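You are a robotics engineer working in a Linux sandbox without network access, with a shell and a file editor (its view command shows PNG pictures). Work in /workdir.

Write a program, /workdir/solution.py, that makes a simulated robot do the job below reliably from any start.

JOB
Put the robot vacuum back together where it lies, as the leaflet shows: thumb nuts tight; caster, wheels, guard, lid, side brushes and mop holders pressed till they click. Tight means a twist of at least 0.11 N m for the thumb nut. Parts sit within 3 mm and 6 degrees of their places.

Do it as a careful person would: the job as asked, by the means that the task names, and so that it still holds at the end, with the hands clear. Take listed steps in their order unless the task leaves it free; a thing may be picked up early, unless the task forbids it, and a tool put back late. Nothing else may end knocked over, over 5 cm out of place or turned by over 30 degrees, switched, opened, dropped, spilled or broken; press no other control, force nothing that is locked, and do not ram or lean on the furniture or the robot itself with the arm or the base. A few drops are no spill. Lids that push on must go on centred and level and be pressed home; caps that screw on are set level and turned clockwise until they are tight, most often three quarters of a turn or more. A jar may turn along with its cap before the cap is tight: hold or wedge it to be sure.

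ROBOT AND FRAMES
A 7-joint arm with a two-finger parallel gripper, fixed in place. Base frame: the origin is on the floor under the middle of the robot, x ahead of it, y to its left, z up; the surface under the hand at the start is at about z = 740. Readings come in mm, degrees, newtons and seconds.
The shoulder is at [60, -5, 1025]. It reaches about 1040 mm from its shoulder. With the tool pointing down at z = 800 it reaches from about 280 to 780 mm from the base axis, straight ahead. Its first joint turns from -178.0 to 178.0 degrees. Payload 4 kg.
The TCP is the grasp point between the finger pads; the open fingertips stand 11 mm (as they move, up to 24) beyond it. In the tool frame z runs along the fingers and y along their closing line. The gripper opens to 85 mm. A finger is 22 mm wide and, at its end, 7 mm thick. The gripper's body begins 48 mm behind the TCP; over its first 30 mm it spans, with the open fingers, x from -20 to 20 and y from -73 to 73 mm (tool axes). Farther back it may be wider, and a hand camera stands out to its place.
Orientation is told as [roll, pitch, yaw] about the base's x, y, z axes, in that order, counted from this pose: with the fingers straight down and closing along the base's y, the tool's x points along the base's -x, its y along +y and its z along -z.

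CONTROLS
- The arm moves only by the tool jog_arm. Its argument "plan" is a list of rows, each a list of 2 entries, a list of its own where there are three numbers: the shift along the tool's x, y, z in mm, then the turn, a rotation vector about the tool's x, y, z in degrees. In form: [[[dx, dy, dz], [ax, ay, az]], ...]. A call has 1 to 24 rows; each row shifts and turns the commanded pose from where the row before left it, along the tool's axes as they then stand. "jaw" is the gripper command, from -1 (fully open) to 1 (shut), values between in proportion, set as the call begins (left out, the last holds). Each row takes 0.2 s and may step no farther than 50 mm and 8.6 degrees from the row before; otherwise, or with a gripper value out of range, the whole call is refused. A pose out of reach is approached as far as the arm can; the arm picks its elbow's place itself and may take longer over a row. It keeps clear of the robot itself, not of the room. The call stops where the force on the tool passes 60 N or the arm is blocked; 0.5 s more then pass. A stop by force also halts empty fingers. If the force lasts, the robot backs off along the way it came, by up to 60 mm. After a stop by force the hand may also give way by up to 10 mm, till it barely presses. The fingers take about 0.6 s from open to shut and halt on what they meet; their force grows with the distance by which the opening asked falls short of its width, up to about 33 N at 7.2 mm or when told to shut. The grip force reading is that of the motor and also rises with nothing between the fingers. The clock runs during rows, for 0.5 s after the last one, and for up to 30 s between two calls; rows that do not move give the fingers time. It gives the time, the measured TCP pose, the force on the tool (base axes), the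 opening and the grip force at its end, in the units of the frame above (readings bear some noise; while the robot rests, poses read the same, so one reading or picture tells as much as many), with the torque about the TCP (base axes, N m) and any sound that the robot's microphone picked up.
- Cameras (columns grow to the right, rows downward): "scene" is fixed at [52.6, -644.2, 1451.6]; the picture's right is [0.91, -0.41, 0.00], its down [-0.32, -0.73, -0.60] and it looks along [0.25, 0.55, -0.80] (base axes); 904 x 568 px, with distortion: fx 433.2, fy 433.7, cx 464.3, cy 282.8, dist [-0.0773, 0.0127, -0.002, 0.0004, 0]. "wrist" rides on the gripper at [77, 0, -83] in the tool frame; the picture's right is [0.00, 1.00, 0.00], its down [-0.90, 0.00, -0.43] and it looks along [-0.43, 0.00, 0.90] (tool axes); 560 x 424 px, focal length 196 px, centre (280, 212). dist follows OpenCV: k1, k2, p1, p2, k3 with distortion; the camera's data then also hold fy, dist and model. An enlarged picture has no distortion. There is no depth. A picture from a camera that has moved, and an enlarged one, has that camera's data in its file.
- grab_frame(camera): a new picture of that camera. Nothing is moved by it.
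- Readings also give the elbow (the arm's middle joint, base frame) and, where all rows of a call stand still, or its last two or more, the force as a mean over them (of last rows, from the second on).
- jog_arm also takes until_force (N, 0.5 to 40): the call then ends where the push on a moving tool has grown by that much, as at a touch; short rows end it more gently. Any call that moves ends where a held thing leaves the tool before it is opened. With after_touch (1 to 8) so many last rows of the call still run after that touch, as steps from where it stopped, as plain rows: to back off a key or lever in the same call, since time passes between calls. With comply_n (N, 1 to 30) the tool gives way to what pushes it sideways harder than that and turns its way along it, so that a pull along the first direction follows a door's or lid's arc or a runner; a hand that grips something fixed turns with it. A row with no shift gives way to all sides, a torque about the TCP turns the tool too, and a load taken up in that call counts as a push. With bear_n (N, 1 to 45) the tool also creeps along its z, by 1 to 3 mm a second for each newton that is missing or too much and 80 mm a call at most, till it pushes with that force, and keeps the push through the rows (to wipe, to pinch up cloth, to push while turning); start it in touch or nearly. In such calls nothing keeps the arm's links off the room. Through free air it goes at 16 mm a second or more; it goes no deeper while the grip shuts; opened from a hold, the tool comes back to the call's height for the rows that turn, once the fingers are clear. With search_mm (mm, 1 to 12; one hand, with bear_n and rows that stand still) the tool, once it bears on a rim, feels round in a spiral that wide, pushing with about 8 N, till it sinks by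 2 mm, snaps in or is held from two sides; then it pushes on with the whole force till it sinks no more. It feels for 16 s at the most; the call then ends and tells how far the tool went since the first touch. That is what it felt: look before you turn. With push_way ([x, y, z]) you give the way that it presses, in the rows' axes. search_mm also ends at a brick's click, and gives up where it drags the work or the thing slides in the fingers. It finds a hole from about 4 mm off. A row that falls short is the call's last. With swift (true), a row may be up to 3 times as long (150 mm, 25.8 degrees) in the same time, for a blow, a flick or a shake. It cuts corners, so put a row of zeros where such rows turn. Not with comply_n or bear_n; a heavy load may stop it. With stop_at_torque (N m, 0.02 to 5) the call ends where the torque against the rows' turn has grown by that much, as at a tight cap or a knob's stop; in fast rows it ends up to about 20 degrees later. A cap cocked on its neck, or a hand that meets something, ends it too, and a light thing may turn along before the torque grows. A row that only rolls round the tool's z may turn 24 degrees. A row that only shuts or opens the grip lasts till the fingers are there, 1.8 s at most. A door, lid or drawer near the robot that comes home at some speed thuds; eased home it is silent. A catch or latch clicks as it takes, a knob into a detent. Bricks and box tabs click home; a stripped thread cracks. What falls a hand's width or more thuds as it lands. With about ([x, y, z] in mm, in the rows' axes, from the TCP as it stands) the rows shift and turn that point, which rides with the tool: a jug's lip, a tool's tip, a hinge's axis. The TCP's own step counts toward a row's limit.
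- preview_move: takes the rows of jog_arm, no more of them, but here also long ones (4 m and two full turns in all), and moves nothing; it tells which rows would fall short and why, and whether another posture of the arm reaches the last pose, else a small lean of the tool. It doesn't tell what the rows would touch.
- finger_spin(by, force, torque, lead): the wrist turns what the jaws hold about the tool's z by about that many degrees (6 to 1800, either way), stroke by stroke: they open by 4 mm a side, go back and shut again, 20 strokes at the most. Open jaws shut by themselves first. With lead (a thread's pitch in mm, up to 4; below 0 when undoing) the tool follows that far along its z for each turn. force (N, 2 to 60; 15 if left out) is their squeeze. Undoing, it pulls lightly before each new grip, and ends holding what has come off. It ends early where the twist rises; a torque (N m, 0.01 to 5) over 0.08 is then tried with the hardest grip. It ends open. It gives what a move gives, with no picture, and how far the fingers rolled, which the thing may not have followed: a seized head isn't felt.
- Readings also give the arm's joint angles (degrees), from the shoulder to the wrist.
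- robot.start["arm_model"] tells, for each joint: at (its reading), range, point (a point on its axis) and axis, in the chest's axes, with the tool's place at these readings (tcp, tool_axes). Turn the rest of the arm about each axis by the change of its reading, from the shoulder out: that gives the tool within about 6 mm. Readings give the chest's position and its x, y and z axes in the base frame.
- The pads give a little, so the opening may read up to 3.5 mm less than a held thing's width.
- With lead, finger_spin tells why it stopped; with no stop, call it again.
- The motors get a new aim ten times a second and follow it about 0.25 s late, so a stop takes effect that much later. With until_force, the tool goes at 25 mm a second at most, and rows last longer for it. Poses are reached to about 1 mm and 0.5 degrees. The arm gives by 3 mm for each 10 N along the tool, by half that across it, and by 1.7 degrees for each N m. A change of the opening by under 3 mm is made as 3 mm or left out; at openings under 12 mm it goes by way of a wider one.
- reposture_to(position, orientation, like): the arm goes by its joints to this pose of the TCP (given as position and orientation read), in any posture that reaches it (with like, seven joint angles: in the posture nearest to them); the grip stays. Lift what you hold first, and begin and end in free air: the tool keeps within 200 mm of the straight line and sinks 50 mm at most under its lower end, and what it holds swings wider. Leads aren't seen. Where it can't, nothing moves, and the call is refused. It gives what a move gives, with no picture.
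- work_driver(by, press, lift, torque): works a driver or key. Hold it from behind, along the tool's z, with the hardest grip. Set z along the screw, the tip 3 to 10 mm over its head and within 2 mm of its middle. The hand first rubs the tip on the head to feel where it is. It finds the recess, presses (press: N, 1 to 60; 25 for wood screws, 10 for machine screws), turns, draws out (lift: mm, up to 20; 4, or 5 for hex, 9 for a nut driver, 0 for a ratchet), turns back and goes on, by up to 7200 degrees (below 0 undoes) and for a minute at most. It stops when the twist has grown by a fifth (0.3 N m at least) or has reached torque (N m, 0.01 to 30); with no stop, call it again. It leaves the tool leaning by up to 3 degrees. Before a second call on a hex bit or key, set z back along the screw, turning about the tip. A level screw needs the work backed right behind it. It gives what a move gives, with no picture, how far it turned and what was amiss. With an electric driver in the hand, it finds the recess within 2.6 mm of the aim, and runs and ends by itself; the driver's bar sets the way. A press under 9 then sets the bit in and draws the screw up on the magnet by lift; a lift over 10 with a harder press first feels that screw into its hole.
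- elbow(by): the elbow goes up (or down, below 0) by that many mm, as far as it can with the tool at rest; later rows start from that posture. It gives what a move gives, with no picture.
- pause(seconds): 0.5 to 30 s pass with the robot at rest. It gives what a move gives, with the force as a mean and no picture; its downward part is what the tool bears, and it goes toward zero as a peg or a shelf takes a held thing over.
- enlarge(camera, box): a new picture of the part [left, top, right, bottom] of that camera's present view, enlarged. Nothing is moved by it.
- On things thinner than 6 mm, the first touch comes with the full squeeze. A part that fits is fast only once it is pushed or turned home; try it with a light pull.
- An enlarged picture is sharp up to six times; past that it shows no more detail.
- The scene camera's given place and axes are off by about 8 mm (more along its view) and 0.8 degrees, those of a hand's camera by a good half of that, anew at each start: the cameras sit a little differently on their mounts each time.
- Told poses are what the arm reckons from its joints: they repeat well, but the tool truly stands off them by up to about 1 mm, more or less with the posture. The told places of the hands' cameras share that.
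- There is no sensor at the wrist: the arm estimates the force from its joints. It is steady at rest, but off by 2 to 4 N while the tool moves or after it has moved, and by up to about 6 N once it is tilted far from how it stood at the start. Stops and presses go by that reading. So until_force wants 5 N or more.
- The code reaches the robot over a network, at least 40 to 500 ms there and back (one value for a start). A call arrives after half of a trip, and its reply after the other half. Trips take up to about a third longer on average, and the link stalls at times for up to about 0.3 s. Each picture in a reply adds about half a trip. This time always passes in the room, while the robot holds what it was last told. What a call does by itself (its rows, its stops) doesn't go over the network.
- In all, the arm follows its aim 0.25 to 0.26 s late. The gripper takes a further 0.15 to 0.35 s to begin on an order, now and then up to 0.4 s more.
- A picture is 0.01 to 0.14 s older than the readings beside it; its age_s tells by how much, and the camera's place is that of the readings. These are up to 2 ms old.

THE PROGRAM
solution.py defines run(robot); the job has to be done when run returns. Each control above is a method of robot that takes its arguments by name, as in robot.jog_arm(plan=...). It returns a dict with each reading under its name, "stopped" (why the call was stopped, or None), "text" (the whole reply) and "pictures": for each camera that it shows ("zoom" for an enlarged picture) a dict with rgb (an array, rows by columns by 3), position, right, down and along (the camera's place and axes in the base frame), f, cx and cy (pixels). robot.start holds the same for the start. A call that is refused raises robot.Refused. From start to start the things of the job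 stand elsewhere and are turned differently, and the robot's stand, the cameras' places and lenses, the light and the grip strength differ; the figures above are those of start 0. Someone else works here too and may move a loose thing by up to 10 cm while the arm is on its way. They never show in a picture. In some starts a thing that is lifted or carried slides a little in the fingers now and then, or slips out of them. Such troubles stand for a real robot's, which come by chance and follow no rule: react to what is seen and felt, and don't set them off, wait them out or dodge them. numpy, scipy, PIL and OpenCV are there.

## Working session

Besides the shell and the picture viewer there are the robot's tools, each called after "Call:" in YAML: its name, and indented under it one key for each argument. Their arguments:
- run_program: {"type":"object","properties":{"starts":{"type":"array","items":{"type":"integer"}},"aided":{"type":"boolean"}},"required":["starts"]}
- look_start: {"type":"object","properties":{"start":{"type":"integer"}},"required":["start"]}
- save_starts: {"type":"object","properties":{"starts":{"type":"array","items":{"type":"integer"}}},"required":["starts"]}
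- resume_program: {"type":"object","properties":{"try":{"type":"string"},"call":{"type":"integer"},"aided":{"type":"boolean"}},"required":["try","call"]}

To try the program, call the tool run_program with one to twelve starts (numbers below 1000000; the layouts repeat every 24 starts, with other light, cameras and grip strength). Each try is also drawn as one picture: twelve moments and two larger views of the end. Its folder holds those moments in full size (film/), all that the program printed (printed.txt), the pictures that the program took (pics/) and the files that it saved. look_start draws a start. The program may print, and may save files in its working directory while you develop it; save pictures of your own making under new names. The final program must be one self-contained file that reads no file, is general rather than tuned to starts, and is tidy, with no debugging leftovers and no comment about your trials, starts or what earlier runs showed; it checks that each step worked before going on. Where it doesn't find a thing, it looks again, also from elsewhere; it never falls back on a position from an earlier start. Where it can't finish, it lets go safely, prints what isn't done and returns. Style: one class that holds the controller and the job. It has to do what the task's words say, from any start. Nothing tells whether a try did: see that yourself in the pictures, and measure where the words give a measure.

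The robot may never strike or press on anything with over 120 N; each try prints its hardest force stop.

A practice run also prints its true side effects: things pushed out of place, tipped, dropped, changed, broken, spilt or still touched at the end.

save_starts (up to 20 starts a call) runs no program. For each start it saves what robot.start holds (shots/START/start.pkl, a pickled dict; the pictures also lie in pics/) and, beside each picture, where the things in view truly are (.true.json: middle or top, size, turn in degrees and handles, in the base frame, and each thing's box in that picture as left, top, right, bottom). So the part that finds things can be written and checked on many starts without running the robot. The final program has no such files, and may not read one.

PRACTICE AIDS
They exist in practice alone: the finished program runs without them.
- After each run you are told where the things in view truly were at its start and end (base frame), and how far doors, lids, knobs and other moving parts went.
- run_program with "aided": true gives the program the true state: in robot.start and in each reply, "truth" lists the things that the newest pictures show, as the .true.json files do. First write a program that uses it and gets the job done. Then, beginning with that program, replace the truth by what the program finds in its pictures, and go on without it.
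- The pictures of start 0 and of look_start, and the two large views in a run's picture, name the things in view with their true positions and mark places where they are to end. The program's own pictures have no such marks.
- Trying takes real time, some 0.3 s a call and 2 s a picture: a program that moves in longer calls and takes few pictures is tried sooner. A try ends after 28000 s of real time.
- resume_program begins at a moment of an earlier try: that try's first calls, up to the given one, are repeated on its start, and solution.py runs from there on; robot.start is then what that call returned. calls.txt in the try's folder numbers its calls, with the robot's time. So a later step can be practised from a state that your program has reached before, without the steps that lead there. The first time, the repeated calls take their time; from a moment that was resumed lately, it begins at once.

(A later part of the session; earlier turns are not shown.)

```bash
cd /workdir && sed -n 420,900p dev/p5_job.py
```

```text
                taken.append(points[index, :2])
            if len(spots) == 4:
                break
        return spots

    def picks(self, frame, grasps):
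        """The grasps within reach of a part that lies at frame, each with its cost."""
        picks = [(grasp.cost + strain(self.arm, taking(grasp, frame)), grasp) for grasp in grasps
                 if faces_down(frame @ grasp.local) and lowest_tip(frame @ grasp.local, grasp) > self.table + 0.3]
        return [pick for pick in picks if pick[0] < np.inf]

    def last_move(self, part, frame, place, rules):
        """The best grasp of a part that lies at frame by which it goes straight into its seat, or None."""
        sort, things = part.kind, self.things(part)
        picks = sorted(self.picks(frame, [grasp for grasp in rules.grasps if grasp.seats]), key=lambda pick: pick[0])
        picks = islice((pick for pick in picks if self.can_take(part, frame, pick[1], rules)), 10)
        options = [(cost + strain(self.arm, goal @ grasp.local), grasp, goal)
                   for cost, grasp in picks for goal in seat_poses(sort, self.vacuum, place)]
        for cost, grasp, goal in sorted(options, key=lambda option: option[0]):
            if cost < np.inf and self.fits(shifted(goal, (sort.entry - sort.level) * UP) @ grasp.local, grasp, things, 1.0):
                return Record(grasp=grasp, goal=goal, final=True)
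        return None

    def next_move(self, part, frame, place, stops, rules):
        """The best grasp of a part that lies at frame, and where to take it so that it gets home with that many stops.

        With three stops nothing is planned ahead: the part is just set down as nearly upright as can be.
        """
        if stops == 0:
            return self.last_move(part, frame, place, rules)
        sort, things, spots, able = part.kind, self.things(part), self.free_spots(part), {}
        ways = [(cost + way.effort - (60 * way.rest[2, 2] if stops == 3 else 0), grasp, way)
                for cost, grasp in self.picks(frame, rules.grasps) for way in grasp.ways
                if way.fall <= rules.fall and (stops > 1 or way.rest[2, 2] > 0.99)
                and (not grasp.skew or way.hang[2] @ frame[2, :3] > 0.99)]
        options = []
        for cost, grasp, way in sorted(ways, key=lambda way: way[0]):
            tool = resting(sort.model, way.hang, np.zeros(3)) @ grasp.local
            drop = max(0.5 - lowest_tip(tool, grasp), rules.margin + 3.01 - hand_gap([], 0, [tool], grasp.opening), 0)
            if drop > rules.drop:
                continue
            if id(grasp) not in able:
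                able[id(grasp)] = self.can_take(part, frame, grasp, rules)
            for (rank, spot), yaw in product(enumerate(spots), range(0, 360, 20)) if able[id(grasp)] else ():
                goal = resting(sort.model, turn(UP, yaw) @ way.hang, spot + drop * UP)
                options.append((cost + 2 * drop + rank + strain(self.arm, goal @ grasp.local), grasp, goal,
                                resting(sort.model, turn(UP, yaw) @ way.rest, spot)))
            if len(options) > 1000:
                break
        dead_ends = []
        for cost, grasp, goal, rest in sorted(options, key=lambda option: option[0]):
            if cost == np.inf or len(dead_ends) > 24:
                break
            if (not any(np.allclose(rest, other, atol=0.1) for other in dead_ends)
                    and self.fits(goal @ grasp.local, grasp, things, rules.margin + 3)
                    and clearance(things, np.vstack([apply(lie, sort.model.hull) for lie in (goal, rest)])).min() > 12):
                if stops == 3 or self.next_move(part, rest, place, stops - 1, rules):
                    return Record(grasp=grasp, goal=goal, rest=rest, final=False)
                dead_ends.append(rest)
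        return None

    def plan(self, part, place, thorough=True):
        """The next move of a part toward its place, or None.

        The usual grips come before spare ones, gentle ways before those that let the part topple from high up,
        and a grasp that has failed is used only when there is no other.
        """
        name, tiers = part.kind.name, [(False, 0.3, 3), (True, 25, 3), (True, 100, 4)]
        for shunned, (spare, fall, moves) in product([self.mishaps, []][not self.mishaps:], tiers[:3 if thorough else 1]):
            if (name, spare) not in self.grasps:
                self.grasps[name, spare] = grasps_of(part.kind) + (spare_grasps(part.kind) if spare else [])
            for margin, stops in product((4.0, 1.0), range(moves)):
                rules = Record(grasps=self.grasps[name, spare], shunned=shunned, margin=margin, fall=fall, drop=9 * spare)
                move = self.next_move(part, part.frame, place, stops, rules)
                if move:
                    return move
        return None

    def plan_shove(self, part):
        """The first and last tool pose of a level push with the shut fingers that leaves a part most room, or None."""
        things, model = self.things(part), part.kind.model
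        points, centre = apply(part.frame, model.hull), apply(part.frame, model.centre)
        room, options = clearance(things, points).min(), []
        for yaw, length in product(range(0, 360, 15), (30, 70)):
            way = turn(UP, yaw)[:, 0]
            rooms = [clearance(things, points + share * length * way).min() for share in (0.25, 0.5, 0.75, 1)]
            if min(rooms) < min(room, 0) - 2 or inside(self.outline, points + length * way).min() < 20:
                continue
            behind = centre + (((points - centre) @ way).min() - 16) * way
            for side, lean, sink in product(range(0, 360, 30), (0, 20, 40), (0.8, 0)):
                axes = pointing(side, lean)
                tips = behind - sink * max(centre[2] - points[:, 2].min() - 6, 0) * UP
                first = pose(tips - fingertip(0) * axes[:, 2], axes)
                last = shifted(first, (length + 10) * way)
                cost = strain(self.arm, first) + strain(self.arm, last) - min(rooms[-1], 40) - 8 * sink
                options.append((cost + 30 * any(alike(first, other) for other in self.mishaps), first, last))
        for cost, first, last in sorted(options, key=lambda option: option[0]):
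            entry = [first, backed(first, 22), backed(first, 45)]
            if (cost < np.inf and first[2, 3] + fingertip(0) * first[2, 2] - 11 * abs(first[2, 0]) > self.table + 1.5
                    and hand_gap([(model, part.frame)], self.table, entry, 0) > 1
                    and hand_gap(things, self.table, entry + straight(first, last, 15), 0) > 1):
                return first, last
        return None

    # ------------------------------------------------------------ handling

    def locate(self, sort, place):
        """A loose part of this kind, just seen; searches where one has gone astray or none is known."""
        site, self.astray, searches = self.astray, None, [0, 70, -70]
        part = site is not None and self.search(sort, site)
        if part:
            return part
        for _ in range(12):
            parts = sorted((part for part in self.loose if part.kind is sort), key=lambda part: -part.trust)
            part = next((part for part in parts if part is parts[-1] or self.plan(part, place, False)), None)
            if part is None:
                if not searches:
                    break
                self.survey(searches.pop(0), sort)
                continue
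            middle = apply(part.frame, sort.model.middle)
            self.notice(self.look_at(middle, 280, 340))
            self.forget(part)
            view = self.picture(middle, 2 * sort.model.radius + 70)
            coarse = sketch(view, middle, 1.2, self.things())
            part = recognise(view, coarse, sort.colour, np.r_[middle[:2], self.table], self.things())
            if part:
                self.loose.append(part)
                trace("note", "located", part.kind.name, part.frame[:3, 3], part.frame[2, 2], part.trust)  #DEV
                trace("view", self, view)  #DEV
            part = part or self.search_table(sort, [middle])
            if part and part.kind is sort:
                return part
        part = site is None and self.search(sort, self.vacuum[:3, 3])
        if not part:
            raise RuntimeError("it is not to be seen")
        return part

    def tell_ends(self, nut):
        """Looks at the end of a thumb nut that is easier to see, and puts right which end of its pose is the top."""
        model, middle = nut.kind.model, apply(nut.frame, nut.kind.model.middle)
        bearing = turn(UP, heading(middle - self.arm.shoulder))
        frame = max(nut.frame, turned_over(model, nut.frame), key=lambda frame: frame[:3, 2] @ bearing @ (-0.5, 0, 1))
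        away, left, _ = frame[:3, 2] @ bearing
        view = self.look_at(middle, 240, 90, 0, -45 * left, -45 * away)
        frame = fit([view], model, frame, (1.5, 1.5, 1.5, 0.5, 0.5, 0.5), self.things(nut), (1.5, 0.8, 0.5))[0]
        if knurled(view, frame) != (frame[:3, 2] @ nut.frame[:3, 2] > 0):
            nut.frame = turned_over(model, nut.frame)
        trace("ribs", self, view, frame, nut)  #DEV

    def approach(self, part, grasp):
        """Brings the open hand close to a part, and returns the tool pose that takes it as seen from there."""
        sort, planned = part.kind, taking(grasp, part.frame)
        self.travel(overhead(planned), OPEN)
        view = self.picture(apply(part.frame, sort.model.middle), 2 * sort.model.radius + 60)
        part.frame, support = fit_lying(view, sort, part.frame, self.things(part))
        trace("view", self, view)  #DEV
        tool = taking(grasp, part.frame)
        trace("note", "approach", difference(tool, planned), support)  #DEV
        if support < 0.45 or norm(difference(tool, planned)) > 10:
            raise RuntimeError("it no longer lies where it was seen")
        return tool

    def take(self, part, grasp):
        """Closes the fingers on a part and lifts it; returns False where it is fast in the vacuum."""
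        self.astray = part.frame[:3, 3]
        self.mishaps.append(taking(grasp, part.frame))
        tool = self.approach(part, grasp)
        self.glide([backed(tool, 40), backed(tool, 32), backed(tool, 28), backed(tool, 26)], grasp.opening)
        if self.touch(tool, 10, 4) or (inverse(self.tool) @ tool)[2, 3] > 2:
            raise RuntimeError("the fingers met something")
        self.set_fingers(max(grasp.width - SQUEEZE, 0))
        force, miss = self.state["finger_force"], (inverse(self.tool) @ tool)[:3, 3]
        trace("note", "gripped", part.kind.name, grasp.width, self.opening, force, miss)  #DEV
        if force < 0.7 or not (-SQUEEZE - 2 if part.kind.soft else -4.5) < self.opening - grasp.width < 3.5:
            self.set_fingers(grasp.opening)
            raise RuntimeError("the fingers did not close on it")
        self.held = Record(kind=part.kind, model=as_held(part.kind, grasp, self.opening), width=self.opening, force=force,
                           local=shifted(inverse(grasp.local), miss * (1, 0, 1)), bumped=False)
        self.forget(part)
        if norm(part.frame[:2, 3] - self.vacuum[:2, 3]) < 170 and self.touch(shifted(self.aim, 12 * UP), 12):
            return False
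        self.astray, self.clicked, self.pressed = None, False, False
        self.mishaps.pop()
        self.glide([shifted(self.aim, height * UP) for height in (5, 15, 45)])
        self.look_at_hold()
        return True

    def look_at_hold(self):
        """Measures how the part sits in the fingers."""
        held = self.held
        view = self.picture(apply(self.tool @ held.local, held.model.middle), 2 * held.model.radius + 30)
        frame, support = fit_held(view, held)
        local = inverse(view.tool) @ frame
        trace("note", "hold", difference(local, held.local), support)  #DEV
        held.local = local
        trace("view", self, view)  #DEV

    def look_at_seat(self, seat):
        """Measures the vacuum from this very posture; returns the seat, moved along with a fitted part that holds it."""
        view = self.picture(apply(self.vacuum, np.r_[seat[:2, 3], 0]), 240)
        held = [(self.held.model, view.tool @ self.held.local)]
        frame, support = fit([view], VACUUM, self.vacuum, (1.5, 1.5, 0.5, 0.02, 0.02, 0.5), self.fitted() + held)
        trace("note", "vacuum", difference(frame, self.vacuum), support)  #DEV
        if support < 0.5:
            self.deck_views = []
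            raise RuntimeError("the vacuum is not where it was")
        self.vacuum = flat(*frame[:3, 3], heading(frame[:3, 0]))
        trace("view", self, view)  #DEV
        for host in self.seated:
            if host.kind.name == "dust cassette" and norm(host.seat[:2, 3] - seat[:2, 3]) < 3:
                known = self.vacuum @ host.seat
                frame, support = fit([view], host.kind.model, known, (0.4, 0.4, 0.1, 0.05, 0.05, 0.4), held, (1.2, 0.7, 0.5))
                trace("note", "host", difference(frame, known), support)  #DEV
                return nudged(self.vacuum @ seat, difference(frame, known) * (1, 1, 0, 0, 0, 1))
        return self.vacuum @ seat

    def let_go(self):
        """Opens the fingers a little and draws them back."""
        width, self.held = self.held.width, None
        self.set_fingers(min(width + 10, OPEN))
        self.back_off()

    def back_off(self):
        self.send([backed(self.aim, 8), backed(self.aim, 30), *[shifted(backed(self.aim, 35), 15 * UP)] * 2])
        self.aim = self.tool

    def recover(self):
        """Backs off after a trouble, and goes to a plain posture if a joint has run to its end."""
        wound_up = any(key.startswith("out of reach") for key in self.state)
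        self.back_off()
        if wound_up:
            self.send([shifted(self.aim, 80 * UP)])
            self.unwind(self.lookout(around_shoulder(self.arm, self.aim)[0], 0))

    def set_down(self, goal, rest):
        """Stands the held part on the table at goal, from where it comes to rest."""
        sort = self.held.kind
        self.travel(self.raised(shifted(goal, 45 * UP) @ inverse(self.held.local), 130, 1e3))
        self.look_at_hold()
        tool = goal @ inverse(self.held.local)
        if not self.touch(shifted(tool, 45 * UP), 10, 5) and not self.touch(shifted(tool, 12 * UP), 10, 5):
            self.touch(shifted(tool, -5 * UP), 6)
        trace("note", "set down", self.tool[2, 3] - tool[2, 3])  #DEV
        early = self.tool[2, 3] > tool[2, 3] + 8
        if early and not self.held.bumped:
            self.held.bumped = True
            self.mishaps.append(goal)
            raise RuntimeError("something is in the way on the table")
        self.let_go()
        self.loose.append(Record(kind=sort, frame=rest, trust=3.0))
        usual = goal[2, 2] > 0.99 or 90 in sort.rolls and abs(goal[2, 1]) > 0.99
        if early or not usual or not np.allclose(goal, rest, atol=0.1):
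            self.astray = rest[:3, 3]

    def shove(self, part):
        """Pushes a part that cannot be gripped toward freer ground."""
        path = self.plan_shove(part)
        if path is None:
            raise RuntimeError("the hand cannot get at it")
        self.astray = part.frame[:3, 3]
        self.mishaps.append(path[0])
        self.travel(overhead(path[0]), 0)
        self.glide([backed(path[0], 45)])
        if not self.touch(path[0], 8, 4):
            self.touch(path[1], 10, 3)
            self.glide([nudged(self.aim, 0.06 * difference(*path))])
        self.back_off()

    def held_level(self):
        return (inverse(self.vacuum) @ self.tool @ self.held.local)[2, 3]

    def align(self, seat):
        """Brings the held part just over its seat; returns the tool pose that would have it seated."""
        sort, tool = self.held.kind, self.vacuum @ seat @ inverse(self.held.local)
        rise = sort.entry - sort.level
        if norm(difference(shifted(tool, rise * UP), self.aim)) > 30:
            self.travel(shifted(tool, (rise + 30) * UP))
        for height in (10, 3):
            self.look_at_hold()
            tool = self.look_at_seat(seat) @ inverse(self.held.local)
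            if lean_of(tool) > 28 or not reachable(self.arm, tool, slack=5):
                raise RuntimeError("it has turned too far in the fingers")
            self.settle(shifted(tool, (rise + height) * UP))
        return tool

    def insert(self, seat, feel):
        """Lowers the held part into its seat, as far as the fingers can go with it; returns whether it went in.

        A part that clicks onto a peg is pushed home in the fingers, since it could turn once they let go.
        """
        sort, tool = self.held.kind, self.align(seat)
        tips = apply(inverse(self.held.local), [(x, 0, fingertip(self.opening)) for x in (-11, 11)])
        lowest = max(sort.level - 12, min(sort.entry, 0) + 1 - tips[:, 2].min())
        deep = max(sort.entry - (2.3 if sort.fastening == THREAD else 4), sort.level + 1.8, lowest + 1)

        def went_in():
            trace("note", "lowered", self.held_level(), deep, lowest, self.clicked)  #DEV
            astride = norm(difference(self.tool, tool)[:2]) < 6
            return self.clicked or astride and self.held_level() < deep

        self.touch(shifted(tool, (lowest - sort.level) * UP), 8)
        if sort.fastening == CLICK and not (self.clicked if sort.pegged else went_in()):
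            self.touch(shifted(self.aim, -16 * UP), 20)
        elif self.held_level() < deep:
            return True
        if not went_in() and feel and sort.entry >= 0:
            self.send([self.aim] * 3, bear_n=6 if sort.soft else 12, search_mm=3)
            self.aim = self.tool
            trace("note", "searched", self.held_level(), self.state.get("the tool went since the first touch"), (self.state["stopped"] or "")[18:60])  #DEV
            self.touch(shifted(self.aim, -10 * UP if self.held_level() > lowest + 1 else -UP), 8)
        if went_in() or self.touch(shifted(self.aim, (sort.entry + 14 - self.held_level()) * UP), 12, 3):
            return True
        self.aim = self.tool
        return False

    def tighten(self, part):
        """Runs the nut between the fingers down its stud; returns whether it came tight."""
        self.held, stud, start = None, (self.vacuum @ part.seat)[:3, 3], self.aim
        for degrees in (360, *[720] * 6):
            self.take_in(self.robot.finger_spin(by=degrees, force=20, torque=TWIST, lead=PITCH))
            self.aim, reason = self.tool, self.state["stopped"] or ""
            trace("note", "spun", self.tool[:3, 3] - stud - fingertip(22) * UP, lean_of(self.tool), self.state.get("fingers rolled"), reason)  #DEV
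            if reason:
                break
            self.settle(pose(stud + (fingertip(22) + 4) * UP, pointing(heading(self.tool[:3, 0]))))
        self.back_off()
        self.glide([shifted(self.aim, 25 * UP)])
        self.unwind(pose(self.aim[:3, 3], start[:3, :3]))
        return "twist" in reason

    def push_home(self, part, side):
        """Presses on a part with the fingertips; returns whether it then stands as high as it should."""
        sort = part.kind
        tool = pose(apply(self.vacuum @ part.seat, (0, 0, sort.top + fingertip(sort.straddle))), pointing(side))
        above = shifted(tool, (sort.entry - sort.level + 14) * UP)
        if norm(difference(above, self.aim)[3:]) > 30 or norm(difference(above, self.aim)[:2]) > 45:
            self.travel(shifted(above, 10 * UP))
        self.glide([above] * 4, sort.straddle)
        self.touch(shifted(tool, -32 * UP), 36 if sort.fastening == CLICK else 6 if sort.soft else 12, 1.5)
        proud = self.tool[2, 3] - tool[2, 3]
        trace("note", "pushed", proud, self.clicked)  #DEV
        self.send([above, above])
        self.aim = self.tool
        allowed = 2.5 if sort.fastening == CLICK else 1.4
        return -allowed - sort.give < proud < allowed

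    def press(self, part, side):
        """Pushes a part home, and counts it as fitted once it is at its height and, where it should, has clicked."""
        self.pressed, self.astray = True, (self.vacuum @ part.seat)[:3, 3]
        if not any(self.push_home(part, side) and (self.clicked or not part.kind.fastening) for _ in range(3)):
            raise RuntimeError("it does not go home")
        self.seated.append(part)
        self.astray = None

    def fasten(self, part):
        """Lets go of the part in its seat, or runs it down its thread, and makes sure that it is home."""
        side = heading(self.tool[:3, 0])
        if part.kind.fastening == THREAD:
            self.clicked = self.tighten(part)
        else:
            self.let_go()
        self.press(part, side)

    def seat_under(self, part, place):
        """A loose part as a fitted one, if it already lies in its seat; else None."""
        sort = part.kind
        for goal in seat_poses(sort, self.vacuum, place):
            miss = difference(part.frame, goal)
            if norm(miss[:2]) < 3 and miss[2] < sort.entry - sort.level and norm(miss[3:]) < 10:
                return Record(kind=sort, seat=inverse(self.vacuum) @ goal)
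        return None

    def advance(self, sort, place):
        """Finds a part of this kind and brings it one move nearer to its place; returns whether it is then fitted."""
        part = self.locate(sort, place)
        if sort.fastening == THREAD:
            self.tell_ends(part)
        fitted = self.seat_under(part, place)
        if fitted and not self.pressed and not sort.pegged:
            self.forget(part)
            self.press(fitted, heading(part.frame[:3, 0] * np.sign(part.frame[:2, 0] @ part.frame[:2, 3])))
            return True
        move = self.plan(part, place)
        trace("note", "move", sort.name, *(("final", move.final, "tilt", move.grasp.tilt, "skew", move.grasp.skew) if move else ("SHOVE",)))  #DEV
        if move is None:
            self.shove(part)
            return False
        if not self.take(part, move.grasp):
            if not fitted:
                self.let_go()
                raise RuntimeError("it is stuck")
            self.clicked = True
        elif move.final:
            fitted = Record(kind=sort, seat=inverse(self.vacuum) @ move.goal)
            if not any(self.insert(fitted.seat, feel) for feel in (False, True, True)):
                raise RuntimeError("it does not go into its seat")
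        else:
            self.set_down(move.goal, move.rest)
            return False
        self.fasten(fitted)
        return True

    def put_aside(self):
        """Stands the held part on a free spot of the table, the same way up as it hangs."""
        held = self.held
        axes = (self.tool @ held.local)[:3, :3]
        up = np.round(axes[2] / np.abs(axes[2]).max() * 0.51)
        lying = Rotation.align_vectors([UP], [up])[0].as_matrix()
        part, things = Record(kind=held.kind, frame=self.tool @ held.local), self.things()
        goals = [resting(held.kind.model, turn(UP, yaw) @ lying, spot)
                 for spot in self.free_spots(part) for yaw in range(0, 360, 20)]
        for goal in sorted(goals, key=lambda goal: strain(self.arm, goal @ inverse(held.local))):
            if (hand_gap(things, self.table, [goal @ inverse(held.local)], self.opening + 10) > 2
                    and clearance(things, apply(goal, held.kind.model.hull)).min() > 12):
                return self.set_down(goal, goal)
        raise RuntimeError("there is no room to set it down")

    def fit_part(self, sort, place):
        """One step of the leaflet, begun afresh whenever something goes wrong."""
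        troubles, self.mishaps, self.deck_views, self.clicked, self.pressed = [], [], [], False, False
        for _ in range(30):
            try:
                if self.held:
                    self.put_aside()
                if not self.deck_views:
                    self.watch_deck()
                if self.advance(sort, place):
                    return
            except (RuntimeError, self.robot.Refused) as trouble:
                trace("note", "TROUBLE", sort.name, trouble)  #DEV
                troubles.append(str(trouble))
                self.recover()
                if troubles.count(troubles[-1]) > (0 if "to be seen" in troubles[-1] else 9 if "slip" in troubles[-1] else 3):
                    break
        raise RuntimeError(troubles[-1] if troubles else "it cannot be brought into a grip for its seat")

    def withdraw(self):
        """Sets down what is still held, and takes the open hand up out of the way."""
        try:
            if self.held:
                self.put_aside()
        except (RuntimeError, self.robot.Refused) as trouble:
            print(f"While setting a part aside: {trouble}.")
        try:
            if self.held:
                self.touch(shifted(self.aim, (self.table - self.aim[2, 3]) * UP), 6, 5)
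                self.let_go()
            self.travel(self.lookout(around_shoulder(self.arm, self.aim)[0], 0), OPEN)
        except (RuntimeError, self.robot.Refused) as trouble:
            print(f"While taking the hand away: {trouble}.")

    def work(self):
        """Does the leaflet's steps in their order; none is begun before the one ahead of it is done."""
        steps, doing = [(sort, place) for sort in KINDS for place in sort.seats], "looking round"
        try:
            self.calibrate()
            self.map_room()
            self.survey()
            while steps:
                doing = f"fitting the {steps[0][0].name}"
                self.fit_part(*steps[0])
                steps.pop(0)
            print("The vacuum is assembled.")
        except (RuntimeError, self.robot.Refused) as trouble:
            print(f"Stopped while {doing}: {trouble}. Not fitted: {', '.join(sort.name for sort, _ in steps)}.")
        self.withdraw()


def run(robot):
    Assembler(robot).work()
```

```bash
cd /workdir && cat dev/p2_things.py dev/p4_plan.py
```

```text
from p1_geom import *  #DEV


# ---------------------------------------------------------------- the things of the job

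WOOD, DARK, LIGHT, RED, YELLOW, GREEN, TEAL, SKY, BLUE, PURPLE, STEEL, MIXED, UNSEEN, STALE = range(14)
CLICK, THREAD = "click", "thread"
ALONG_X, ALONG_Y = turn(EYE[1], 90), turn(EYE[0], 90)
DECK_HEIGHT = 66.0

# The vacuum's frame lies in the middle of its deck, with x toward the caster.
STUDS = [(80, 51 * side) for side in BOTH]
BRUSH_PEGS = [(96, 106 * side) for side in BOTH]
MOP_PEGS = [(-87, 93 * side) for side in BOTH]
WHEEL_BAYS = [(0, 127 * side) for side in BOTH]
POCKETS = [((31, 31), 20, (132, 0)), ((39, 77), 31, (80, 0)), ((27, 71), 22, (-58, 0)), ((57, 99), 40, (-109, 0)),
           *[((89, 37), 30, at) for at in WHEEL_BAYS]]
SENSORS = [((x, y * side), yaw * side) for x, y, yaw in ((137.6, 58.4, 23), (60.8, 136.5, 66), (-131.8, 70.1, 152))
           for side in BOTH]
VACUUM = shape(
    [],
    [rod(330, DECK_HEIGHT - 0.5, -DECK_HEIGHT, LIGHT), *[rod(6, 14, 0, MIXED, at) for at in STUDS],
     *[rod(10, 9, 0, MIXED, at) for at in BRUSH_PEGS + MOP_PEGS],
     *[rod(32, 0.2, -0.4, YELLOW, at) for at in BRUSH_PEGS], *[rod(40, 0.2, -0.4, TEAL, at) for at in MOP_PEGS]],
    [*[paint(size, 0, at) for size, _, at in POCKETS], paint((74.7, 187.2), 0),
     *[paint(31.9, 0.3, at) for at in BRUSH_PEGS], *[paint(39.8, 0.3, at) for at in MOP_PEGS],
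     *[paint((6.6, 15.6), 0.3, at, yaw) for at, yaw in SENSORS]],
    [box((*size, 99), -depth, colour, at) for size, depth, at, colour in
     [((74.7, 187.2), 4, (0, 0), LIGHT), ((54, 138), 30, (0, 0), DARK), ((28.5, 165), 26.5, (0, 0), DARK),
      *[(*pocket, DARK) for pocket in POCKETS]]])

# The leaflet's frame lies in the middle of its front foot, with x toward the wall.
LEAFLET_FACE = pose(rotation=turn(EYE[1], -60)) @ pose((152, 0, 0))
LEAFLET = shape([], [box((304, 427, 1), -1, LIGHT, base=LEAFLET_FACE), box((304, 427, 1), 0, MIXED, (152, 0)),
                     box((304, 427, 1), -1, MIXED, base=flat(304, 0, 0, 180) @ LEAFLET_FACE)],
                [moved_edges(LEAFLET_FACE, paint((304, 427), 0))])
WALL = shape([], [box((100, 3000, 1200), 0, MIXED, (50, 0))])


def grip(width, height, floor, yaw=90, at=(0, 0), seats=True):
    """Where the pads may hold a part: closing along yaw (None: any), with no fingertip under floor."""
    return Record(width=width, point=np.r_[at, height], floor=floor, yaw=yaw, seats=seats, frame=np.eye(4))


def end_grip(tall):
    """A grip from underside to top, for a part that lies on its side."""
    hold = grip(tall, -1, -9, at=(0, -tall / 2), seats=False)
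    hold.frame = pose(rotation=ALONG_Y.T)
    return hold


def kind(name, model, grips, seats, level, entry, top, period=180, yaw=90, rolls=(0,), fastening=None, straddle=0.0,
         soft=False, give=0.0, two_sided=False):
    """A sort of part. Its frame lies in the middle of its underside, with x along its length.

    Seated, that frame lies at one of the seats, at the height level over the deck and turned by yaw;
    entry is the height at which it first meets the vacuum. It looks the same after a turn by period
    (0: round), and upside down if it is two_sided; it mostly lies rolled about its x by one of rolls.
    The fingertips, opened to straddle, push it home at its own height top, where it may yield by give.
    """
    main = max((solid for solid in model.solids if solid.colour != MIXED), key=lambda solid: solid.half.prod())
    return Record(name=name, model=model, grips=grips, seats=seats, level=level, entry=entry, top=top, period=period,
                  yaw=yaw, rolls=rolls, fastening=fastening, straddle=straddle, soft=soft, give=give,
                  two_sided=two_sided, colour=main.colour, pegged=bool(fastening) and entry > 0)


def arm_of_brush(size, foot, colour, radius, bevel=0.0):
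    return [box(size, foot, colour, turn(UP, yaw)[:2, 0] * radius, bevel, yaw=yaw) for yaw in (0, 120, 240)]


KINDS = [
    kind("water cartridge",
         shape([box((70.1, 26.1, 32.1), 0, SKY, bevel=1.6)], [rod(14, 1, 32, MIXED)], [paint(13.8, 32.8)]),
         [grip(26, 24, 2), grip(70, 24, 2, 0), end_grip(32)], [(-58, 0)], -22, 0, 32, rolls=(0, 90, 180)),
    kind("ball caster",
         shape([box((30.1, 30.1, 30.1), 0, LIGHT, bevel=1.6)], [rod(21, 6, 30, STEEL), rod(14, 4, 36, STEEL)],
               [ball_edges(12, 29)]),
         [grip(30, 21, 2), grip(30, 21, 2, 0), end_grip(41)], [(132, 0)], -20, 0, 41, 90, rolls=(0, 90),
         fastening=CLICK),
    kind("battery pack",
         shape([box((76.1, 38.1, 30.1), 0, BLUE, bevel=1.6)], [box((54.5, 20.7, 0.3), 30, LIGHT)],
               [paint((54.5, 20.7), 30.2)]),
         [grip(38, 21, 2), grip(76, 21, 2, 0, seats=False), end_grip(30)], [(80, 0)], -31, 0, 30, rolls=(0, 90, 180)),
    kind("battery cover",
         shape([box((126.1, 49.6, 3.3), 0, DARK), box((40, 11.9, 12), 3.3, DARK, bevel=1.6)], [],
               [paint(7.7, 3.3, (51.1 * side, 0)) for side in BOTH]),
         [grip(12, 11, 4.5), grip(40, 11, 4.5, 0)], [(80, 0)], 0, 14, 15),
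    kind("thumb nut",
         shape([rod(21.8, 10.8, 0, YELLOW)], [rod(22, 0.4, 11.4, YELLOW)],
               [paint(6.5, 11.8), paint(6.5, 0, top=-1)], [rod(6.5, 99, -40, MIXED)], glossy=True),
         [grip(22.5, 8, 1.5, None), end_grip(12)], STUDS, 3.5, 14, 12.3, 0, rolls=(0, 90), fastening=THREAD,
         two_sided=True),
    kind("brush roller",
         shape([box((12, 27.6, 22.3), 0, YELLOW, (75.9 * side, 0), 1) for side in BOTH],
               [rod(25, 138, 14 - 69, RED, axis=ALONG_X)]),
         [grip(26, 13, 2)], [(0, 0)], -26.5, -4, 27),
    kind("roller guard",
         shape([box((186.1, 73.5, 4), 0, DARK), *[box((36.1, 9.1, 12), 4, MIXED, (0, 24.5 * side), 1.6) for side in BOTH]],
               [], mouths((142, 38.7), 4), [box((142, 38.7, 99), -40, DARK)]),
         [grip(58, 11.5, 5.2), *[grip(36, 11.5, 5.2, 0, (0, 24.5 * side), False) for side in BOTH]],
         [(0, 0)], -4, 0, 16, fastening=CLICK, straddle=42),
    kind("dust cassette",
         shape([box((98, 56, 40.1), 0, PURPLE, bevel=0.8)], [], mouths((75.3, 43.8), 40.1)[:1],
               [box((75.3, 43.8, 99), 10, MIXED)]),
         [grip(56, 30, 2), *[grip(11.4, 30, 14, 0, (43.3 * side, 0), False) for side in BOTH]],
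         [(-109, 0)], -40, 0, 40, straddle=44),
    kind("foam filter",
         shape([box((74.2, 42.2, 12.1), 0, DARK, bevel=1.8)]),
         [grip(42, 11, 1.5), grip(74, 9, 1.5, 0, seats=False)], [(-109, 0)], -30, 0, 12, soft=True, give=3,
         two_sided=True),
    kind("pleated filter",
         shape([box((74.1, 42.1, 14.2), 0, GREEN, bevel=1.8)], [box((66, 34, 0.4), 14, LIGHT)],
               [paint((66.1, 34.1), 14.3)]),
         [grip(42, 12, 1.5), grip(74, 9, 1.5, 0, seats=False)], [(-109, 0)], -18, 0, 14, rolls=(0, 180), give=5),
    kind("cassette lid",
         shape([box((97.9, 55.9, 3), 3, PURPLE), box((39.6, 12.1, 11.7), 6, PURPLE, bevel=1.6)],
               [box((74, 42, 3), 0, PURPLE)]),
         [grip(12, 13.5, 7.2), grip(40, 13.5, 7.2, 0)], [(-109, 0)], -3, 0, 18, fastening=CLICK),
    kind("side brush",
         shape([rod(26.2, 12.8, 0, YELLOW), *arm_of_brush((9.2, 5.7, 2.9), 0.9, YELLOW, 17.5, 0.8)],
               [rod(22, 2.1, 12.8, YELLOW), *arm_of_brush((16, 4, 2), 1, DARK, 31)],
               [paint(22, 14.9), paint(10, 0, top=-1, wall=-1)]),
         [grip(26, 11, 5, None)], BRUSH_PEGS, 0, 9, 15.2, 120, fastening=CLICK),
    kind("drive wheel",
         shape([box((88.1, 36.2, 30), 0, DARK, bevel=1.6), rod(59.8, 19, 32.2 - 9.5, DARK, axis=ALONG_Y),
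                rod(38.2, 20.5, 32.2 - 10.25, LIGHT, axis=ALONG_Y)]),
         [grip(20.4, 41, 31), grip(60, 33, 32, 0, seats=False), end_grip(62)], WHEEL_BAYS, -30, 0, 62, yaw=0,
         rolls=(0, 90), fastening=CLICK),
    kind("mop holder",
         shape([rod(72.4, 3.3, 0, TEAL), rod(24.1, 11.9, 3.3, TEAL, bevel=0.9)]),
         [grip(24, 11, 4.5, None)], MOP_PEGS, 1.5, 9, 15.6, 0, fastening=CLICK),
    kind("mop pad",
         shape([rod(58.3, 13.5, 0, LIGHT, bevel=0.4)], [], mouths(25.4, 13.5), [rod(25.4, 99, -40, LIGHT)]),
         [grip(58, 8.5, 1.5, None)], MOP_PEGS, 4.5, 17, 13.7, 0, straddle=36, two_sided=True),
]


# ---------------------------------------------------------------- the arm and its hand

FLIP = np.diag([1.0, -1.0, -1.0])
OPEN = 85.0


def pointing(side, lean=0.0):
    """Tool axes with the camera toward the heading side and the fingers leaning that way from straight down."""
    return turn(UP, side) @ turn(EYE[1], -lean) @ FLIP


def fingertip(opening):
    """How far the fingertips stand beyond the TCP; they swing on links as the hand opens."""
    return np.sqrt(57.15 ** 2 - (opening / 2 - 5.5) ** 2) - 32.9


def hand_shape(opening):
    """What of the hand hides things from its camera, in the tool frame."""
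    tip, inner = fingertip(opening), opening / 2
    return shape([], [box((76, 90, 40), -100, UNSEEN), *[
        box((width, thick, tall), tip - back - tall, UNSEEN, (0, side * (inner + gap + thick / 2)))
        for width, thick, tall, back, gap in ((22, 7.5, 38, 0, 0), (22, 16, 26, 13, 0), (40, 76 - inner, 70, 33, -3))
        for side in BOTH]])


def hand_balls(opening):
    """Balls (x, y, z, radius) in the tool frame that cover the hand and the wrist."""
    tip, inner = fingertip(opening), opening / 2
    balls = [(x, side * (inner + out), tip - back, radius) for side in BOTH
             for x, out, back, radius in ((-8, 3.5, 3.5, 3.5), (0, 3.5, 3.5, 3.5), (8, 3.5, 3.5, 3.5), (-6, 5, 13, 6),
                                          (6, 5, 13, 6), (-4, 8, 25, 9), (4, 8, 25, 9), (-6, 11, 40, 13), (6, 11, 40, 13),
                                          (-7, 21, 52, 12), (7, 21, 52, 12))]
    balls += [(0, y, -66, 22) for y in (-52, -20, 20, 52)] + [(0, 0, z, 46) for z in range(-112, -330, -35)]
    return np.array(balls + [(84, 0, -98, 27), (62, 28, -165, 32), (62, -28, -165, 32), (-46, 0, -125, 24)])


def arm_sizes(start):
    model = start["arm_model"]
    joints = np.array(model["point"]) + start["chest position"]
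    return Record(shoulder=np.r_[joints[0, :2], joints[1, 2]], upper=norm(joints[3] - joints[1]),
                  fore=norm(joints[5] - joints[3]), hand=norm(np.array(model["tcp"]) - model["point"][5]))


def posture(arm, tool):
    """The joint angles that put the tool at a pose with the elbow straight up."""
    line = tool[:3, 3] - arm.hand * tool[:3, 2] - arm.shoulder
    reach = norm(line)
    cosines = (line[2] / reach, (arm.upper ** 2 + reach ** 2 - arm.fore ** 2) / (2 * arm.upper * reach),
               (reach ** 2 - arm.upper ** 2 - arm.fore ** 2) / (2 * arm.upper * arm.fore))
    slope, rise, elbow = np.degrees(np.arccos(np.clip(cosines, -1, 1)))
    wrist = (turn(UP, heading(line)) @ turn(EYE[1], slope - rise + elbow)).T @ tool[:3, :3]
    roll, bend = -heading(wrist[:, 2]), np.degrees(np.arccos(np.clip(wrist[2, 2], -1, 1)))
    return np.array([heading(line), slope - rise, 0, elbow, roll, bend, wrap(180 - heading(wrist[2, :2] * (-1, 1)))])


def reachable(arm, tool, least_lift=5.0, slack=0.0):
    """Whether the arm reaches a pose in comfort, give or take slack."""
    line = tool[:3, 3] - arm.hand * tool[:3, 2] - arm.shoulder
    if not 240 - 4 * slack < norm(line) < arm.upper + arm.fore - 7 + slack or norm(line[:2]) < 150:
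        return False
    _, lift, _, _, roll, bend, spin = posture(arm, tool)
    return max(least_lift - lift, abs(roll) - 110, 10 - bend, bend - 109, abs(spin) - 160) < slack


def around_shoulder(arm, tool):
    """A pose as bearing, radius, height, lean (two angles) and twist, all seen from the shoulder."""
    line = tool[:3, 3] - arm.shoulder
    axes = turn(UP, -heading(line)) @ tool[:3, :3]
    lean = unit(np.cross(-UP, axes[:, 2])) * np.degrees(np.arccos(np.clip(-axes[2, 2], -1, 1)))
    return np.r_[heading(line), norm(line[:2]), line[2], lean[:2], heading(turn(-lean, 1.0) @ axes[:, 0])]


def from_shoulder(arm, numbers):
    bearing = turn(UP, numbers[0])
    return pose(arm.shoulder + bearing @ (numbers[1], 0, numbers[2]),
                bearing @ turn(np.r_[numbers[3:5], 0], 1.0) @ pointing(numbers[5]))


def swing(arm, start, goal):
    """Poses from start to goal round the shoulder, twisting the way that the last joint allows."""
    first, last = around_shoulder(arm, start), around_shoulder(arm, goal)
    change = last - first
    travel = norm(np.r_[np.radians(change[0]) * max(first[1], last[1]), change[1:3]])
    count = int(max(travel / 44, norm(np.r_[change[3:5], abs(change[0]) + abs(change[5])]) / 7.5)) + 1
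    return [from_shoulder(arm, first + change * (k + 1) / count) for k in range(count)]


def straight(start, goal, stride=48.0):
    change = difference(goal, start)
    count = int(max(norm(change[:3]) / stride, norm(change[3:]) / 8.3)) + 1
    return [nudged(start, change * (k + 1) / count) for k in range(count)]
from p3_sight import *  #DEV


# ---------------------------------------------------------------- grasps

PAD_INSET = 6.0
SLACK = 12.0


def grasps_of(sort):
    """The tool poses, in a part's frame, that take it by one of its grips.

    tilt is the fingers' lean about their closing line. skew is a twist that the part loses as they close.
    """
    found = []
    for hold in sort.grips:
        for yaw in range(0, 360, 15) if hold.yaw is None else (hold.yaw, hold.yaw + 180):
            for tilt in range(-135, 136, 15):
                axes = pointing(yaw - 90, tilt)
                sine, cosine = np.sin(np.radians(tilt)), np.cos(np.radians(tilt))
                corner = -np.sign(sine) * min(5.0, 10 * abs(sine), 10 * abs(cosine))
                drop = PAD_INSET * cosine + (11 - abs(corner)) * abs(sine)
                point = np.r_[hold.point[:2], max(hold.point[2], hold.floor + drop)]
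                local = hold.frame @ pose(point - axes @ (corner, 0, fingertip(hold.width) - PAD_INSET), axes)
                ways = releases(sort.model, local[:3, :3])
                found += [Record(local=local, width=hold.width, tilt=tilt, skew=skew, ways=ways,
                                 opening=min(OPEN, hold.width + SLACK + 1.1 * abs(skew)),
                                 seats=hold.seats and skew == 0 and abs(tilt) <= (0 if sort.fastening == THREAD else 15),
                                 cost=0.02 * hold.width + abs(skew) + 3 * (not hold.seats))
                          for skew in ((0,) if hold.yaw is None or hold.width > 62 else (0, 12, -12, 24, -24))]
    return found


def faces_of(solid):
    """The pairs of faces that the pads can pinch: a frame with y across them, and the half sizes in that frame."""
    if solid.round:
        radius, _, half = solid.half
        faces = [(turn(UP, yaw), (2, radius, half)) for yaw in range(0, 180, 15)]
        faces.append((ALONG_Y, (0.8 * radius, half, 0.8 * radius)))
    else:
        faces = [(np.roll(EYE, k, 1), np.roll(solid.half, k)) for k in range(3)]
    return [(solid.frame @ pose(rotation=axes), half) for axes, half in faces if half[1] < 39 and min(half) > 1.45]


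def spare_grasps(sort):
    """Tool poses, in a part's frame, that pinch it anywhere and from any side."""
    found = []
    faces = [face for solid in sort.model.solids for face in faces_of(solid)]
    for (frame, half), angle, side in product(faces, range(0, 360, 15), (0, 180)):
        axes, width = turn(EYE[1], angle) @ turn(UP, side), 2 * half[1]
        frame = frame @ pose(rotation=axes)
        face = np.array(list(product(spread(2 * half[0]), [0], spread(2 * half[2])))) * half @ axes
        centre, ways = apply(inverse(frame), sort.model.centre), releases(sort.model, frame[:3, :3])
        offsets = (face[:, 0].max() + 7) * np.array((0, 0.3, -0.3, 0.8, -0.8) if face[:, 0].max() > 25 else (0, 0.8, -0.8))
        for offset, depth in product(offsets, (3, 7, 12, 20)):
            covered = face[np.abs(face[:, 0] - offset) < 9.5]
            tip = covered[:, 2].min() + depth
            lever = norm((covered[covered[:, 2] < tip].mean(0) - centre) * (1, 0, 1))
            found.append(Record(local=frame @ flat(offset, 0, tip - fingertip(width)), width=width, skew=0, ways=ways,
                                tilt=angle, #DEV
                                opening=min(OPEN, width + SLACK), seats=False,
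                                cost=4 + 0.02 * width + 0.3 * (lever + min(abs(offset), 8)) + 40 / depth))
    return found


def topples(points, up, goal):
    """Whether a body's centre sinks all the way as its upward direction turns from a little beyond up to goal."""
    angles = np.linspace(np.arccos(np.clip(up @ goal, -1, 1)) + 0.14, 0, 30)
    ups = np.outer(np.cos(angles), goal) + np.outer(np.sin(angles), unit(up - up @ goal * goal))
    return up @ goal > 0.9998 or (np.diff((ups @ points.T).min(1)) > 0).all()


def stands(points, rotation):
    """Whether a body at this rotation lifts its centre whichever way it is rocked."""
    rocked = unit(RING[::2] * (0.1, 0.1, 1)) @ rotation
    return ((rocked @ points.T).min(1) < (points @ rotation[2]).min() + 0.2).all()


def comes_to_rest(points, hang):
    """The rotation that a body takes when let go on a level surface: upright, on a side or unchanged. Else None.

    It may come down on an edge first, so it has to topple the same way from there.
    """
    up = hang[2]
    for goal in (UP, np.sign(up) * EYE[np.abs(up).argmax()]):
        starts = [up, *[unit(up * (1 - axis)) for axis in EYE if axis @ goal == 0]]
        if up @ goal > 0.42 and all(topples(points, start, goal) for start in starts):
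            rest = turn(unit(np.cross(hang @ goal, UP)), np.degrees(np.arccos(min(up @ goal, 1)))) @ hang
            if stands(points, rest):
                return rest
    return hang if stands(points, hang) else None


def releases(model, axes):
    """The ways to set down a part that the tool holds at these axes: how it hangs, rests, and falls between."""
    points, ways = model.hull - model.centre, []
    for lean, roll in [*product(range(-75, 76, 15), [0]), *product([0], (-45, -30, -15, 15, 30, 45))]:
        hang = pointing(0, lean) @ turn(EYE[0], roll) @ axes.T
        rest = comes_to_rest(points, hang)
        if rest is not None:
            fall = (points @ rest[2]).min() - (points @ hang[2]).min()
            effort = 0.3 * abs(lean) + 0.5 * abs(roll) + 0.4 * norm(rotvec(rest @ hang.T))
            ways.append(Record(hang=hang, rest=rest, fall=fall, effort=effort))
    return ways


def taking(grasp, frame):
    """The tool pose at which a grasp closes on a part."""
    tool = frame @ grasp.local
    pad = apply(tool, (0, 0, fingertip(grasp.width) - PAD_INSET))
    return flat(*pad, grasp.skew) @ pose(-pad) @ tool


def backed(tool, distance):
    return shifted(tool, -distance * tool[:3, 2])


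def lean_of(tool):
    return np.degrees(np.arccos(np.clip(-tool[2, 2], -1, 1)))


def faces_down(tool):
    """Whether the fingers point more or less down, with their closing line well short of upright."""
    return tool[2, 2] < -0.24 and abs(tool[2, 1]) < 0.87


def overhead(tool):
    """The pose from which the hand comes in to work at a tool pose."""
    return shifted(backed(tool, 45), 30 * UP)


def strain(arm, tool):
    """How awkward it is to work at a tool pose; infinite where it or the poses over it are out of reach."""
    if not (reachable(arm, tool) and reachable(arm, shifted(tool, 45 * UP), 1) and reachable(arm, overhead(tool), 1)):
        return np.inf
    roll, _, spin = np.abs(posture(arm, tool)[4:])
    return 0.3 * lean_of(tool) + 0.02 * spin + 0.03 * roll + 6 * max(-tool[2, 0], 0) + 9 * abs(tool[2, 1])


def alike(tool, other):
    """Whether two tool poses put the fingers in much the same places."""
    return norm(tool[:3, 3] - other[:3, 3]) < 15 and abs(tool[:3, 1] @ other[:3, 1]) > 0.97


def hand_gap(things, floor, tools, opening):
    """The least distance between the hand, at any of these poses, and the things or the level floor."""
    balls = hand_balls(opening)
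    points, radii = np.vstack([apply(tool, balls[:, :3]) for tool in tools]), np.tile(balls[:, 3], len(tools))
    near_tips = radii < 10
    return min((clearance(things, points) - radii).min(), (points[:, 2] - radii - floor + 6 * near_tips).min())


def lowest_tip(tool, grasp):
    """How far down the fingertips get while they close."""
    tips = [(x, side * (opening / 2 + 7), fingertip(opening))
            for opening in (grasp.width, grasp.opening) for x in (-11, 11) for side in BOTH]
    return apply(tool, tips)[:, 2].min()


def as_held(sort, grasp, opening):
    """A part's model in the fingers: a soft block is as narrow as their opening."""
    if not sort.soft:
        return sort.model
    block = sort.model.solids[0]
    size = np.where(np.abs(grasp.local[:3, 1]) > 0.9, opening, 2 * block.half)
    return shape([box(size, block.half[2] - size[2] / 2, block.colour, bevel=block.bevel)])


def seat_poses(sort, vacuum, place):
    """All poses in which a part sits at this place of the vacuum."""
    step = sort.period or 15
    return [vacuum @ flat(*place, sort.level, sort.yaw + yaw) for yaw in range(0, 360, step)]
```

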